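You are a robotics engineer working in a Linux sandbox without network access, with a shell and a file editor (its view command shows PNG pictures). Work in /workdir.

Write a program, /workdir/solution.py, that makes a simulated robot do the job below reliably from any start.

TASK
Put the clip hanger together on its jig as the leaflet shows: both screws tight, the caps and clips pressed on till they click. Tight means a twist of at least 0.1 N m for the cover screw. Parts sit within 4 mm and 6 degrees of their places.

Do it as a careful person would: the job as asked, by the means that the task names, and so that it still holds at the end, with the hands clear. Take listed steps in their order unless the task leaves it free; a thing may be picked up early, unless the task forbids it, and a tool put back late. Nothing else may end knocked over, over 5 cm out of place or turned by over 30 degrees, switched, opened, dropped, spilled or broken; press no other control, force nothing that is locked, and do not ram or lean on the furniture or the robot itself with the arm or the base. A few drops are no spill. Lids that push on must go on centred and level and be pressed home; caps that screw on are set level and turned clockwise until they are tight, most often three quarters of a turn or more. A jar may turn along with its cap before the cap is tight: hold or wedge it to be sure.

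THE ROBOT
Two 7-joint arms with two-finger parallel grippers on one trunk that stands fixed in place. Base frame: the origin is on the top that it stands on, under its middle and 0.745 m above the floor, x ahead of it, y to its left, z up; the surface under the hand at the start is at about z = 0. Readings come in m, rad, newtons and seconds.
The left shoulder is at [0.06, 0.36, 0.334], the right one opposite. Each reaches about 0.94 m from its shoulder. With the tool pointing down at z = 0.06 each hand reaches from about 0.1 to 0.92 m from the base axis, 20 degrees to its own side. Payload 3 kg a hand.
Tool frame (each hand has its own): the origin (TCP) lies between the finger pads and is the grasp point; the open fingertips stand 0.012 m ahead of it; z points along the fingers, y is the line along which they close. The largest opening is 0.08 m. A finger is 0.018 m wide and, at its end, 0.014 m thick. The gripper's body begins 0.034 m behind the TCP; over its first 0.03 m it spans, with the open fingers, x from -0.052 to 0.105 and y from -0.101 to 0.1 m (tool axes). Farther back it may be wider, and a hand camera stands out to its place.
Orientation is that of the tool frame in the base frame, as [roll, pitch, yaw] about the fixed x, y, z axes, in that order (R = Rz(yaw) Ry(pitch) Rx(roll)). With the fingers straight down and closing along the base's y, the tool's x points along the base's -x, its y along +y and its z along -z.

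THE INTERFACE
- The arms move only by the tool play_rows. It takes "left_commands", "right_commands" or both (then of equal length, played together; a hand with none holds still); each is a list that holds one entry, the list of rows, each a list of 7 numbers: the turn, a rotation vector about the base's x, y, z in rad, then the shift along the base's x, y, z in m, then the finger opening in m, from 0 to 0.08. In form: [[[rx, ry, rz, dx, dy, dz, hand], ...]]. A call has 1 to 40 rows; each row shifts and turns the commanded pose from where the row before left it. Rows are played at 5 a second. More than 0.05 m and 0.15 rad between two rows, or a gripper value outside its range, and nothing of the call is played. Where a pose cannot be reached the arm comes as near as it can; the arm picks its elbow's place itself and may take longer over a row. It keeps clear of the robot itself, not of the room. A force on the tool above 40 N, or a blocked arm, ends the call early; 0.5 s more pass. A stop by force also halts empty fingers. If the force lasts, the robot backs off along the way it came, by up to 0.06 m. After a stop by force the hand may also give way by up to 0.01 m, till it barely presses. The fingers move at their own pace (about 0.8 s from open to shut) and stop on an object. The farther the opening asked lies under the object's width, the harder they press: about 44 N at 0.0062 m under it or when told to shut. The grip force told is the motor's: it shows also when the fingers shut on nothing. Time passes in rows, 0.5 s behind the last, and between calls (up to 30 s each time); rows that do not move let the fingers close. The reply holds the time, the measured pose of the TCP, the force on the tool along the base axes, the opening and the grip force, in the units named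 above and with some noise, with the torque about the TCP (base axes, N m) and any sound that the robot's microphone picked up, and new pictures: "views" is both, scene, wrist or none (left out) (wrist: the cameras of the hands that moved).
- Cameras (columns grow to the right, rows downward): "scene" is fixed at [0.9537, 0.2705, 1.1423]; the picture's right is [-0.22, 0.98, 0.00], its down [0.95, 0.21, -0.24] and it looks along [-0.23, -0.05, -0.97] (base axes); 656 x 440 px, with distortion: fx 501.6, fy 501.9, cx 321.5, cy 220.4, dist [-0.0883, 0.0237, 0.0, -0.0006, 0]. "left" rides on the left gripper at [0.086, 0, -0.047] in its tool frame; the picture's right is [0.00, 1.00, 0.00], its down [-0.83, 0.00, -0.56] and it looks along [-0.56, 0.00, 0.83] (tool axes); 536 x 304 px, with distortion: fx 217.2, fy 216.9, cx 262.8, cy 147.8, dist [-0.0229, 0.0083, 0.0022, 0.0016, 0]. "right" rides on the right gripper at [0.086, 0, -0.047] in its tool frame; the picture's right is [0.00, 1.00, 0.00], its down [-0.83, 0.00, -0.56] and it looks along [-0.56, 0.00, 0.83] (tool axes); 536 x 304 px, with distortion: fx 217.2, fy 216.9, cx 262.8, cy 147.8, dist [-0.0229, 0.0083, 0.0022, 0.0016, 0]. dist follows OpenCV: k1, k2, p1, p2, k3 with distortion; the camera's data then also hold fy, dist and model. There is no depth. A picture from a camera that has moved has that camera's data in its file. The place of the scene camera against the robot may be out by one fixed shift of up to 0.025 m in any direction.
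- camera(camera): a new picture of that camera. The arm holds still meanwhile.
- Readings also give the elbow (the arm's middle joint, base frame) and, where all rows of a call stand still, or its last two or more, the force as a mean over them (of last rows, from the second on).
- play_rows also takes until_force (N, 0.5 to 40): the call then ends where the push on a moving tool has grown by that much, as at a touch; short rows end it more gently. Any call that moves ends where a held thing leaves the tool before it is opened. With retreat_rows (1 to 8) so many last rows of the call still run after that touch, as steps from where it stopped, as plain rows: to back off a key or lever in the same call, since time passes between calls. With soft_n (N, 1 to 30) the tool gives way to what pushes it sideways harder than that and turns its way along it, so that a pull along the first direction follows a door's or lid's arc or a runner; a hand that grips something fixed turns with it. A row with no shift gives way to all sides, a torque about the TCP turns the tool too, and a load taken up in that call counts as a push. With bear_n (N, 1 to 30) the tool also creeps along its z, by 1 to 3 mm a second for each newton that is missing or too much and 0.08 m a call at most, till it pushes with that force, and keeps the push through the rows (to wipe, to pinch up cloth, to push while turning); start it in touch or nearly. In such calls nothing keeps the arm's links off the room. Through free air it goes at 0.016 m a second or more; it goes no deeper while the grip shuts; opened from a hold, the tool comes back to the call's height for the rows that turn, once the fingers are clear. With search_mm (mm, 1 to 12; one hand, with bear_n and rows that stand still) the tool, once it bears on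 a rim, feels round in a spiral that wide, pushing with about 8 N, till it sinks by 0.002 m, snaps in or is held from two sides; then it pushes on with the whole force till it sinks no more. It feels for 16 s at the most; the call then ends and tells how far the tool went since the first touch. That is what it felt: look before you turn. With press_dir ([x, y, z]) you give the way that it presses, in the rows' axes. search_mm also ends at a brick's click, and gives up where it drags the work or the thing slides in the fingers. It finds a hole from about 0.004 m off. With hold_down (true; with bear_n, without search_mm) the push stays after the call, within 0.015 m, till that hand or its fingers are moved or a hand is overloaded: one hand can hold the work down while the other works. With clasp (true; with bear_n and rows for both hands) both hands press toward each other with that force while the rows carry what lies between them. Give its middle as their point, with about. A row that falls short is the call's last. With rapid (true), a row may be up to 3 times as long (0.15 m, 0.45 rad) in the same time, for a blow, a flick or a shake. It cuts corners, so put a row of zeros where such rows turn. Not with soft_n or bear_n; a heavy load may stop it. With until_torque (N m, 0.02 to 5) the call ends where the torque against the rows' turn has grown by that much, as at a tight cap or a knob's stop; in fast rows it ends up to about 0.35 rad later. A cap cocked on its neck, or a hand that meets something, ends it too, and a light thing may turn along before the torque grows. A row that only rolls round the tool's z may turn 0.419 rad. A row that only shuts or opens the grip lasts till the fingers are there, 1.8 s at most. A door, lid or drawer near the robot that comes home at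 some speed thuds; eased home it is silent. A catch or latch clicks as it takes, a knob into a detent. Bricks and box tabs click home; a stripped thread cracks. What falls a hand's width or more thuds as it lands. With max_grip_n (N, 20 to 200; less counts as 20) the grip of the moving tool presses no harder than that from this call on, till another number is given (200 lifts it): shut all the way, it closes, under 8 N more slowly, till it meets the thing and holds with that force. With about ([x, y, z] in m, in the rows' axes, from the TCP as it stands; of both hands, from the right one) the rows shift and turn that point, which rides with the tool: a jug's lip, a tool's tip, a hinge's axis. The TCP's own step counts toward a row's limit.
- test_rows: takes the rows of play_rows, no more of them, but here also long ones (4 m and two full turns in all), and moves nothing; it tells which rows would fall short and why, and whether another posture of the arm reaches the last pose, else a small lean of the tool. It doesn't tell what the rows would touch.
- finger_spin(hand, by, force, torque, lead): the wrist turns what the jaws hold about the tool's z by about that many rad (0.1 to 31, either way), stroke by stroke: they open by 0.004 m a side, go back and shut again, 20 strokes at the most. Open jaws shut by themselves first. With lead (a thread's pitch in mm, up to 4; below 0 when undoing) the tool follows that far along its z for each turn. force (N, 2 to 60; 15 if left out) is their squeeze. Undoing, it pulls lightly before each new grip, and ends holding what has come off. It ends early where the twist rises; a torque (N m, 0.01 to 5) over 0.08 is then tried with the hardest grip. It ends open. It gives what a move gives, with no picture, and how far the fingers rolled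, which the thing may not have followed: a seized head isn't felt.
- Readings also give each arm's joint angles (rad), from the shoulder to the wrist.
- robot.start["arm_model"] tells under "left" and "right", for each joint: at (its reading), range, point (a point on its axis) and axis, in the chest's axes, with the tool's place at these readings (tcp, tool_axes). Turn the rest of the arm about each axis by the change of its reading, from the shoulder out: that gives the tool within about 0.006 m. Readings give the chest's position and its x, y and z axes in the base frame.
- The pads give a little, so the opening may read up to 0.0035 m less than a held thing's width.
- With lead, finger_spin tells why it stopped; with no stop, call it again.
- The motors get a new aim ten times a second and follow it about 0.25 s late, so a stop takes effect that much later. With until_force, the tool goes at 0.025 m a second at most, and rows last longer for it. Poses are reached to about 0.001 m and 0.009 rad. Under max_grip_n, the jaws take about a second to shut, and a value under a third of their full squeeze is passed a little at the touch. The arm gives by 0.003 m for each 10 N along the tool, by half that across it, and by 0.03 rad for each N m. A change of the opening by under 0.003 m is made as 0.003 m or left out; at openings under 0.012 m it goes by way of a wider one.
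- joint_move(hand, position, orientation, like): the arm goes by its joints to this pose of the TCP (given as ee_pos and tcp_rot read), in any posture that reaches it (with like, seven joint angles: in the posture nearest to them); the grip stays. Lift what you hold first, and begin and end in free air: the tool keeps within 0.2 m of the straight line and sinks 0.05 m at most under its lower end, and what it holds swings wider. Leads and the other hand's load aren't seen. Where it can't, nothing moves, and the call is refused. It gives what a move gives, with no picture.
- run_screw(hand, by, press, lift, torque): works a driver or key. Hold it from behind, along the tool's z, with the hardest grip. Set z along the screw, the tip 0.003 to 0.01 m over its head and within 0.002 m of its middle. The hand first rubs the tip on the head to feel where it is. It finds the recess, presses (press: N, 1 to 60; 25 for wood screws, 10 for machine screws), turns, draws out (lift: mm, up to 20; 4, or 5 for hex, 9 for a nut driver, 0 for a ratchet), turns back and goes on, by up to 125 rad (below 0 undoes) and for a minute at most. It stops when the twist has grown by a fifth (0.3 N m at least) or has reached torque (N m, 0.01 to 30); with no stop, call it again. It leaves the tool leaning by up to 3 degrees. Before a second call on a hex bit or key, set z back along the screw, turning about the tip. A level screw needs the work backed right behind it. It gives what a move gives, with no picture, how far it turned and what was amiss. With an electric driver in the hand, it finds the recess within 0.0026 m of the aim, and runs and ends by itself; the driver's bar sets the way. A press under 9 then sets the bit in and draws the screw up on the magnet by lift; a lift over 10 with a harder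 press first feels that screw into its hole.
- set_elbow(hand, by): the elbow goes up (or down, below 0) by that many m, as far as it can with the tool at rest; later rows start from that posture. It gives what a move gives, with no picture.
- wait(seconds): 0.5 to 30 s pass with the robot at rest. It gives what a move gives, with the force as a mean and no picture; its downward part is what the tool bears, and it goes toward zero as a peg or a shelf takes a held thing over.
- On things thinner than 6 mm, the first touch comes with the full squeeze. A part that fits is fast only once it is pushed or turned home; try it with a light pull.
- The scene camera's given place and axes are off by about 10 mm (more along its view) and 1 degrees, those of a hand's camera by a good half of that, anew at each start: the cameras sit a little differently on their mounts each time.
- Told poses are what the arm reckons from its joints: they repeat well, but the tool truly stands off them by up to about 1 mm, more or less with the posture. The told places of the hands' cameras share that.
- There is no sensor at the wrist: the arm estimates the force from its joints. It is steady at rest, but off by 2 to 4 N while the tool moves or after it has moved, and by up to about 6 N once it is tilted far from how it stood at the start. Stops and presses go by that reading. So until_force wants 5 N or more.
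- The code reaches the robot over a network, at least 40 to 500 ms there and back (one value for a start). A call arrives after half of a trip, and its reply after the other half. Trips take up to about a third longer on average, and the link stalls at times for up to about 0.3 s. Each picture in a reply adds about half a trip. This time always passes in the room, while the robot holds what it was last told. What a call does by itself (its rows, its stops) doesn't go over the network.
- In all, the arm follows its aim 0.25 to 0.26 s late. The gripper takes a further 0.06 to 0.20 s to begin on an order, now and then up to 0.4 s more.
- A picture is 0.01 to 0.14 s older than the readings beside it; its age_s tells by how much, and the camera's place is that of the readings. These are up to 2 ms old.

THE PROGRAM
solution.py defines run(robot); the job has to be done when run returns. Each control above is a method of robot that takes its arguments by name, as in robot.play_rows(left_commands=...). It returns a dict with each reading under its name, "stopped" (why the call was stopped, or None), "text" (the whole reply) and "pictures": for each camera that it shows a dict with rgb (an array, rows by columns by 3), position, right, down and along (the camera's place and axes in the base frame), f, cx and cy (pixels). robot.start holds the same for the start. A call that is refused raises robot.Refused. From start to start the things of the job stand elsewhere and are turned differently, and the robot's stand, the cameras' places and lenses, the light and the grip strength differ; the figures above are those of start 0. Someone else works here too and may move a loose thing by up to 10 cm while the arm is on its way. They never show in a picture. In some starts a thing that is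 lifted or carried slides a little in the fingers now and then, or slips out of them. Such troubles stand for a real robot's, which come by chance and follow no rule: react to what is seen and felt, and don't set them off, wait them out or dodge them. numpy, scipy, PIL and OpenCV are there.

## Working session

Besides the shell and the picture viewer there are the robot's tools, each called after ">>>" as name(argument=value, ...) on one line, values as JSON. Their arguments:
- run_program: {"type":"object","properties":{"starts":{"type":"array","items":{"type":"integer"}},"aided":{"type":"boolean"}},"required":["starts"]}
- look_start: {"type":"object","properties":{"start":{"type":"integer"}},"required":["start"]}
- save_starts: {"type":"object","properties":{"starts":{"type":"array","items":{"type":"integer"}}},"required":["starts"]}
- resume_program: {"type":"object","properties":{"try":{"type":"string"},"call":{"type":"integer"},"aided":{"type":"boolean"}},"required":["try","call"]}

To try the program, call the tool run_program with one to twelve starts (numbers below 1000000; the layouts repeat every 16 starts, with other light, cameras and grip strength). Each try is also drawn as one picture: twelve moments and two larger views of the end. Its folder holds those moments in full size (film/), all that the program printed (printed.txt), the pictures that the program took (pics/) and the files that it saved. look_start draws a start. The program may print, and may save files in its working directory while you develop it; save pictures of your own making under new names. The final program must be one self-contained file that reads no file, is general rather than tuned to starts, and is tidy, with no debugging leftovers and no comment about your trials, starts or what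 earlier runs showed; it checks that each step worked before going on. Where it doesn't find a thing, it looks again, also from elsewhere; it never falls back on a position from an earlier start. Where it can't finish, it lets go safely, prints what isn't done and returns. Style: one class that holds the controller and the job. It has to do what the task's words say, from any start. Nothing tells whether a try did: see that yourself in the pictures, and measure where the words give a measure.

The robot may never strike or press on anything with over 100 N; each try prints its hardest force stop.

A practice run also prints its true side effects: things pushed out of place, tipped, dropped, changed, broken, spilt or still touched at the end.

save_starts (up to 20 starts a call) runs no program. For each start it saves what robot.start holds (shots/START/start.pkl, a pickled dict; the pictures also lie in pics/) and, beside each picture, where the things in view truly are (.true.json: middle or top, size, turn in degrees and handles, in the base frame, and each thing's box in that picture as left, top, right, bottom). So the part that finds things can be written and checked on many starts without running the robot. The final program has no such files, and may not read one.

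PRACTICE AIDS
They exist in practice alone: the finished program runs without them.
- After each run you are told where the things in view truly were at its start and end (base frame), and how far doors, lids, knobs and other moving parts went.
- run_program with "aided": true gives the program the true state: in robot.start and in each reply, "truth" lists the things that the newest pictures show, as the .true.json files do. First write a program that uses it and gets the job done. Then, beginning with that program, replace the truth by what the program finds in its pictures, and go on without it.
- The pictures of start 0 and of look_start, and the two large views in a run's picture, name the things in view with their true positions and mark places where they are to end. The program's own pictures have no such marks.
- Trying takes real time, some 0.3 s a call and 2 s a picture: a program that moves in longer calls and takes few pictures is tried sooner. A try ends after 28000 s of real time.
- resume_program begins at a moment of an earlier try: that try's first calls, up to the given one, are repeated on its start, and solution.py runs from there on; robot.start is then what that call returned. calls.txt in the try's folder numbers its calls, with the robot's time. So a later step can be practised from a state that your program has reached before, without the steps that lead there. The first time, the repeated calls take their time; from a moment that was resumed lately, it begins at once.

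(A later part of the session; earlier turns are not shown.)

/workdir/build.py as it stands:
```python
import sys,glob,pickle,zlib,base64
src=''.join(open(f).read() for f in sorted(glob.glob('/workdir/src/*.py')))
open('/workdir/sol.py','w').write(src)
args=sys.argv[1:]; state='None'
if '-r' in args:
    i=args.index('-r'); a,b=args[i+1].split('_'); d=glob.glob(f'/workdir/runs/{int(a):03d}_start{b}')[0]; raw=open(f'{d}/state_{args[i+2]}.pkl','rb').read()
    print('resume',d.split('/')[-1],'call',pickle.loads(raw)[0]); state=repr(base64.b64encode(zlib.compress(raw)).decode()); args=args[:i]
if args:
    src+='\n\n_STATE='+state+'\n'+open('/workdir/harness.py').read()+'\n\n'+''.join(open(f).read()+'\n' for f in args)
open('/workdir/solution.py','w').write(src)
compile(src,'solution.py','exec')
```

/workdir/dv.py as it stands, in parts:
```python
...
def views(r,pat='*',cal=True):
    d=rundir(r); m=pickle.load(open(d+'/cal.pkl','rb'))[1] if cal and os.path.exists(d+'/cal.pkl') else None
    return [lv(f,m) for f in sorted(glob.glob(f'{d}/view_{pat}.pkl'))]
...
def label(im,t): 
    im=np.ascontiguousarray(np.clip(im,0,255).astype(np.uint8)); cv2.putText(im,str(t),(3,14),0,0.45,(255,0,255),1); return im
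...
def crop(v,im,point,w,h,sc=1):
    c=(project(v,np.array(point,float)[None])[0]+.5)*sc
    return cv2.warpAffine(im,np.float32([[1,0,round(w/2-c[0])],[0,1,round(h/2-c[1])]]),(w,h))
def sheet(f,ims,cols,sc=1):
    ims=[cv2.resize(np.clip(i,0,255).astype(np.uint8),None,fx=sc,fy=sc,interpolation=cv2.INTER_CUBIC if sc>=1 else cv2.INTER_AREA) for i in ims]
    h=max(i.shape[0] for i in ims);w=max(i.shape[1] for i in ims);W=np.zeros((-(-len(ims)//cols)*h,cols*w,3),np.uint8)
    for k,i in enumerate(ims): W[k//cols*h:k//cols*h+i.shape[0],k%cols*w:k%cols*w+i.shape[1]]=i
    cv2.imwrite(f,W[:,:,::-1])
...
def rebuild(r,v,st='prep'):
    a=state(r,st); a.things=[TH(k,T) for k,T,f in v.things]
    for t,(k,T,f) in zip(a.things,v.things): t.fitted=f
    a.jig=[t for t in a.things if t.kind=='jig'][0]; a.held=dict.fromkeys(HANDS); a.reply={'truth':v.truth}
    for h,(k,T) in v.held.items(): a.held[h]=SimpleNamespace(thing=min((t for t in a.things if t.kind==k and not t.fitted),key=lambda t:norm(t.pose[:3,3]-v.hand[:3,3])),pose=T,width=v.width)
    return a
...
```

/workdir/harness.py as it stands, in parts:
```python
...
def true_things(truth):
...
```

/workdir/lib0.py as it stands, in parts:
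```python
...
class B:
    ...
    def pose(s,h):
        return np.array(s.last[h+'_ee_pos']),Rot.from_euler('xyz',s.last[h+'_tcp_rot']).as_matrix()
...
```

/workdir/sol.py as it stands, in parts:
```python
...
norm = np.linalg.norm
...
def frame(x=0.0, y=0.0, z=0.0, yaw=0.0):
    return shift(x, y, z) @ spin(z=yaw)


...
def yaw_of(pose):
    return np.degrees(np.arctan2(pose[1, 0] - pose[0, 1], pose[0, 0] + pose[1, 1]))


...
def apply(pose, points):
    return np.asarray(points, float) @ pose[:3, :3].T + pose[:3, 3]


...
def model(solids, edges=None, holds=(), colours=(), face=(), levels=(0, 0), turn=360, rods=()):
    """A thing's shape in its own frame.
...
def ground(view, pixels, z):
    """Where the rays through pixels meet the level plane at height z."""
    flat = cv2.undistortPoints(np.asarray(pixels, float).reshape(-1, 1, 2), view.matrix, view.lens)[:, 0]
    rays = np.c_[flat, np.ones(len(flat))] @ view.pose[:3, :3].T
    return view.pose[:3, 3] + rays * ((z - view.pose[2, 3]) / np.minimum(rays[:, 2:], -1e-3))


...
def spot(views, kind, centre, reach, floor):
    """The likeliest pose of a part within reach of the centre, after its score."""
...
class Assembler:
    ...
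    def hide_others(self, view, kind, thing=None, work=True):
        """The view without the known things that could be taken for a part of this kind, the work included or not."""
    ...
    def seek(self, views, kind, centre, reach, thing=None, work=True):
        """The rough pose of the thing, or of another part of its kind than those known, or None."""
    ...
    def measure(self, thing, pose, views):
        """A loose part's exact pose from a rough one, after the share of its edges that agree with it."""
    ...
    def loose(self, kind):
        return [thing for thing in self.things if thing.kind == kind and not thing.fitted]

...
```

```bash
cd /workdir && python3 build.py && cat > t_f.py <<'E'
exec(open('dv.py').read())
def cases():
    for r in ['74_304','74_305','74_307','74_308','74_310','74_311']:
        for kind in('cap','clip'):
            for i in(0,1):
                vs=views(r,f'*-{kind}{i}',cal=False)
                if len(vs)<5: continue
                a=rebuild(r,vs[0],f'{kind}{i}'); c=ground(vs[0],[vs[0].matrix[:2,2]],12)[0]
                th=min(a.loose(kind),key=lambda t:norm(t.pose[:2,3]-c[:2]))
                tr=min((x for v in vs for x in true_things(v.truth) if x[0]==kind),key=lambda x:norm(x[2]-c))
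                yield r,kind,a,th,vs,tr
if sys.argv[0]=='t_f.py':
  ims=[]
  for r,kind,a,th,vs,tr in cases():
    m=apply(th.pose,th.model.middle); th.pose=frame(*th.pose[:2,3],12*(tr[2][2]>15),0 if kind=='cap' else yaw_of(th.pose))
    p=a.seek(vs[:1],kind,m,60,th); s=[a.measure(th,q,vs[:1])[0] for q in(p,th.pose) if q is not None]
    sc,q=spot([a.hide_others(vs[1],kind,th)],kind,m,200,th.pose[2,3])
    print(r,kind,'near',p is not None,np.round(s,2),'far %.2f'%sc,(apply(q,th.model.middle)-tr[2]).round())
    if len(ims)<45:
      for v in vs[:1]+vs[2:]:
        k=norm(tr[2]-v.pose[:3,3])/(95 if kind=='clip' else 30)
        if r<'74_307': ims.append(label(crop(v,cv2.resize(v.raw,None,fx=k,fy=k,interpolation=cv2.INTER_CUBIC),tr[2],180,180,k),r+' y%d'%tr[3]['yaw']))
  sheet('v/a.png',ims,8,1)
E
python3 t_f.py
```

```text
74_304 cap near True [0.47 0.4 ] far 0.85 [ 2.  0. -0.]
74_304 cap near True [0.32 0.4 ] far 0.97 [ 1.  1. -0.]
74_304 clip near False [0.09] far 0.44 [93. 88. -5.]
74_304 clip near False [0.35] far 0.35 [  71. -101.   -5.]
74_305 cap near True [0.4 0.5] far 0.85 [-0.  0. -0.]
74_305 cap near True [0.59 0.6 ] far 0.98 [ 0.  1. -0.]
74_305 clip near False [0.5] far 0.43 [  78. -107.   -5.]
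74_305 clip near False [0.41] far 0.47 [173.  14.  -5.]
74_307 cap near True [0.5 0.5] far 0.98 [-0.  1. -0.]
74_307 cap near True [0.56 0.53] far 0.71 [-1.  1. -0.]
74_307 clip near False [0.19] far 0.41 [-15. 176.  -5.]
74_307 clip near False [0.04] far 0.37 [ -10. -212.   -5.]
74_308 cap near True [0.45 0.45] far 0.96 [-0.  1. -0.]
74_308 cap near True [0.37 0.46] far 0.98 [-1. -0. -0.]
74_310 cap near True [0.46 0.46] far 0.97 [ 0.  1. -0.]
74_310 cap near True [0.59 0.58] far 0.97 [ 1.  2. -0.]
74_310 clip near False [0.59] far 0.42 [ 150. -199.   -5.]
74_310 clip near False [0.36] far 0.48 [49. 70. -5.]
74_311 cap near True [0.46 0.46] far 0.95 [-0.  0. -0.]
74_311 cap near True [0.49 0.54] far 0.96 [-1.  0. -0.]
74_311 clip near False [0.44] far 0.47 [145. -68.  -5.]
```

View /workdir/v/a.png

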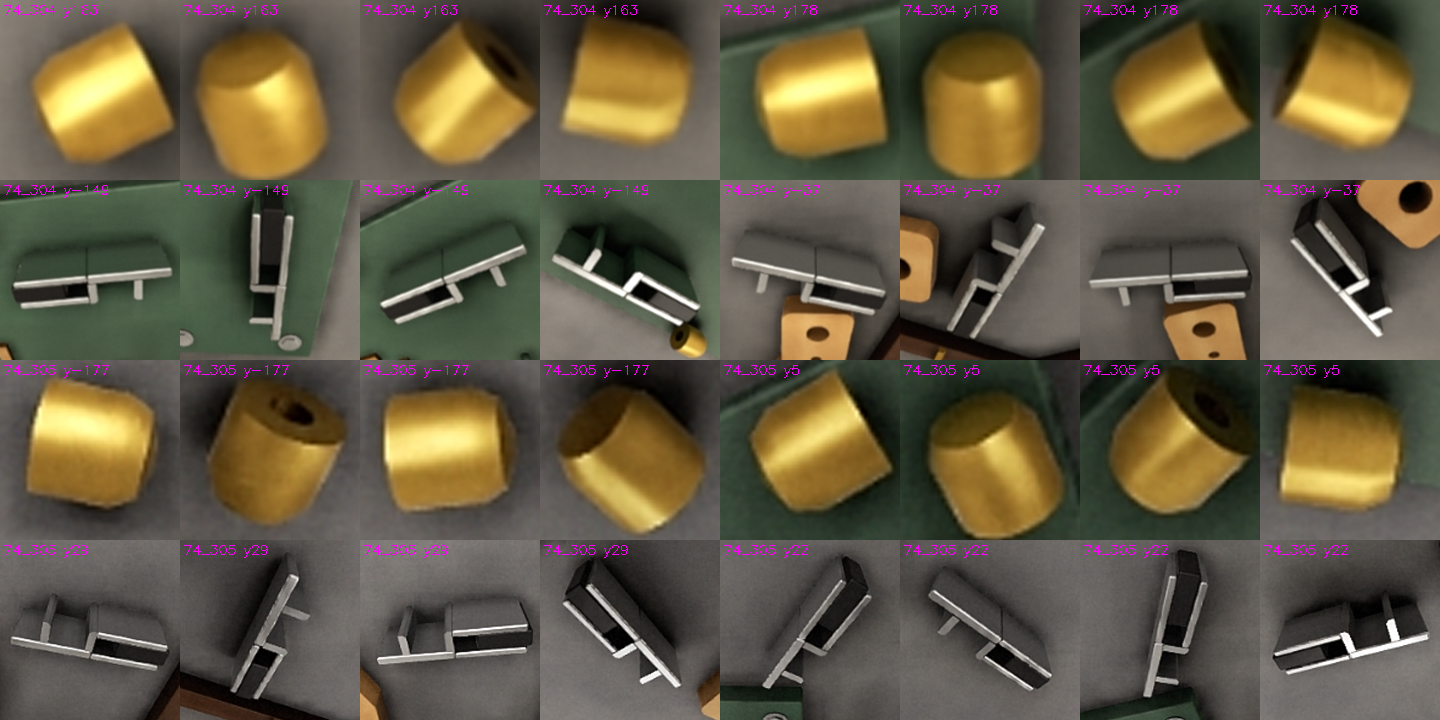

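```bash
cd /workdir && ls && wc -l src/* solution.py
```

```text
an.py
ba.py
build.py
dev.py
dv.py
e1.py
ed.py
harness.py
held.pkl
keep
kin.py
lg.sh
lib0.py
ls.sh
lst.py
mc.py
md.py
meas.py
mf.py
mont.py
o1
o2
pics
runs
screwdata.pkl
screwlabels.pkl
screwsel.pkl
screwviews.pkl
shots
sim.py
sol.py
solution.py
src
start0
t1.py
t10.py
t11.py
t12.py
t13.py
t14.py
t15.py
t16.py
t17.py
t18.py
t19.py
t2.py
t20.py
t21.py
t22.py
t23.py
t24.py
t25.py
t26.py
t27.py
t28.py
t29.py
t3.py
t30.py
t31.py
t32.py
t33.py
t34.py
t35.py
t36.py
t37.py
t38.py
t39.py
t4.py
t40.py
t41.py
t42.py
t43.py
t5.py
t6.py
t7.py
t8.py
t9.py
t_b.py
t_c.py
t_d.py
t_e.py
t_f.py
tru.py
v
x_a.py
x_cap.py
x_dev.py
x_drag.py
x_e.py
x_fix.py
x_job.py
x_prep.py
x_r.py
x_scr.py
x_screw.py
x_spin.py
x_survey.py
x_t.py
x_tol.py
   133 src/a_geometry.py
   202 src/b_models.py
    45 src/c_camera.py
   407 src/d_vision.py
   187 src/e_robot.py
   130 src/f_plan.py
   147 src/g_survey.py
   267 src/h_pick.py
   237 src/i_fit.py
    93 src/j_job.py
  1848 solution.py
  3696 total
```

```bash
cd /workdir && python3 build.py && python3 -c "import ast;ast.parse(open('solution.py').read())" && cp solution.py keep/solution_075.py && rm -rf keep/src_075 && cp -r src keep/src_075; grep -n "truth\|open(" solution.py | head
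```

```text
(no output)
```

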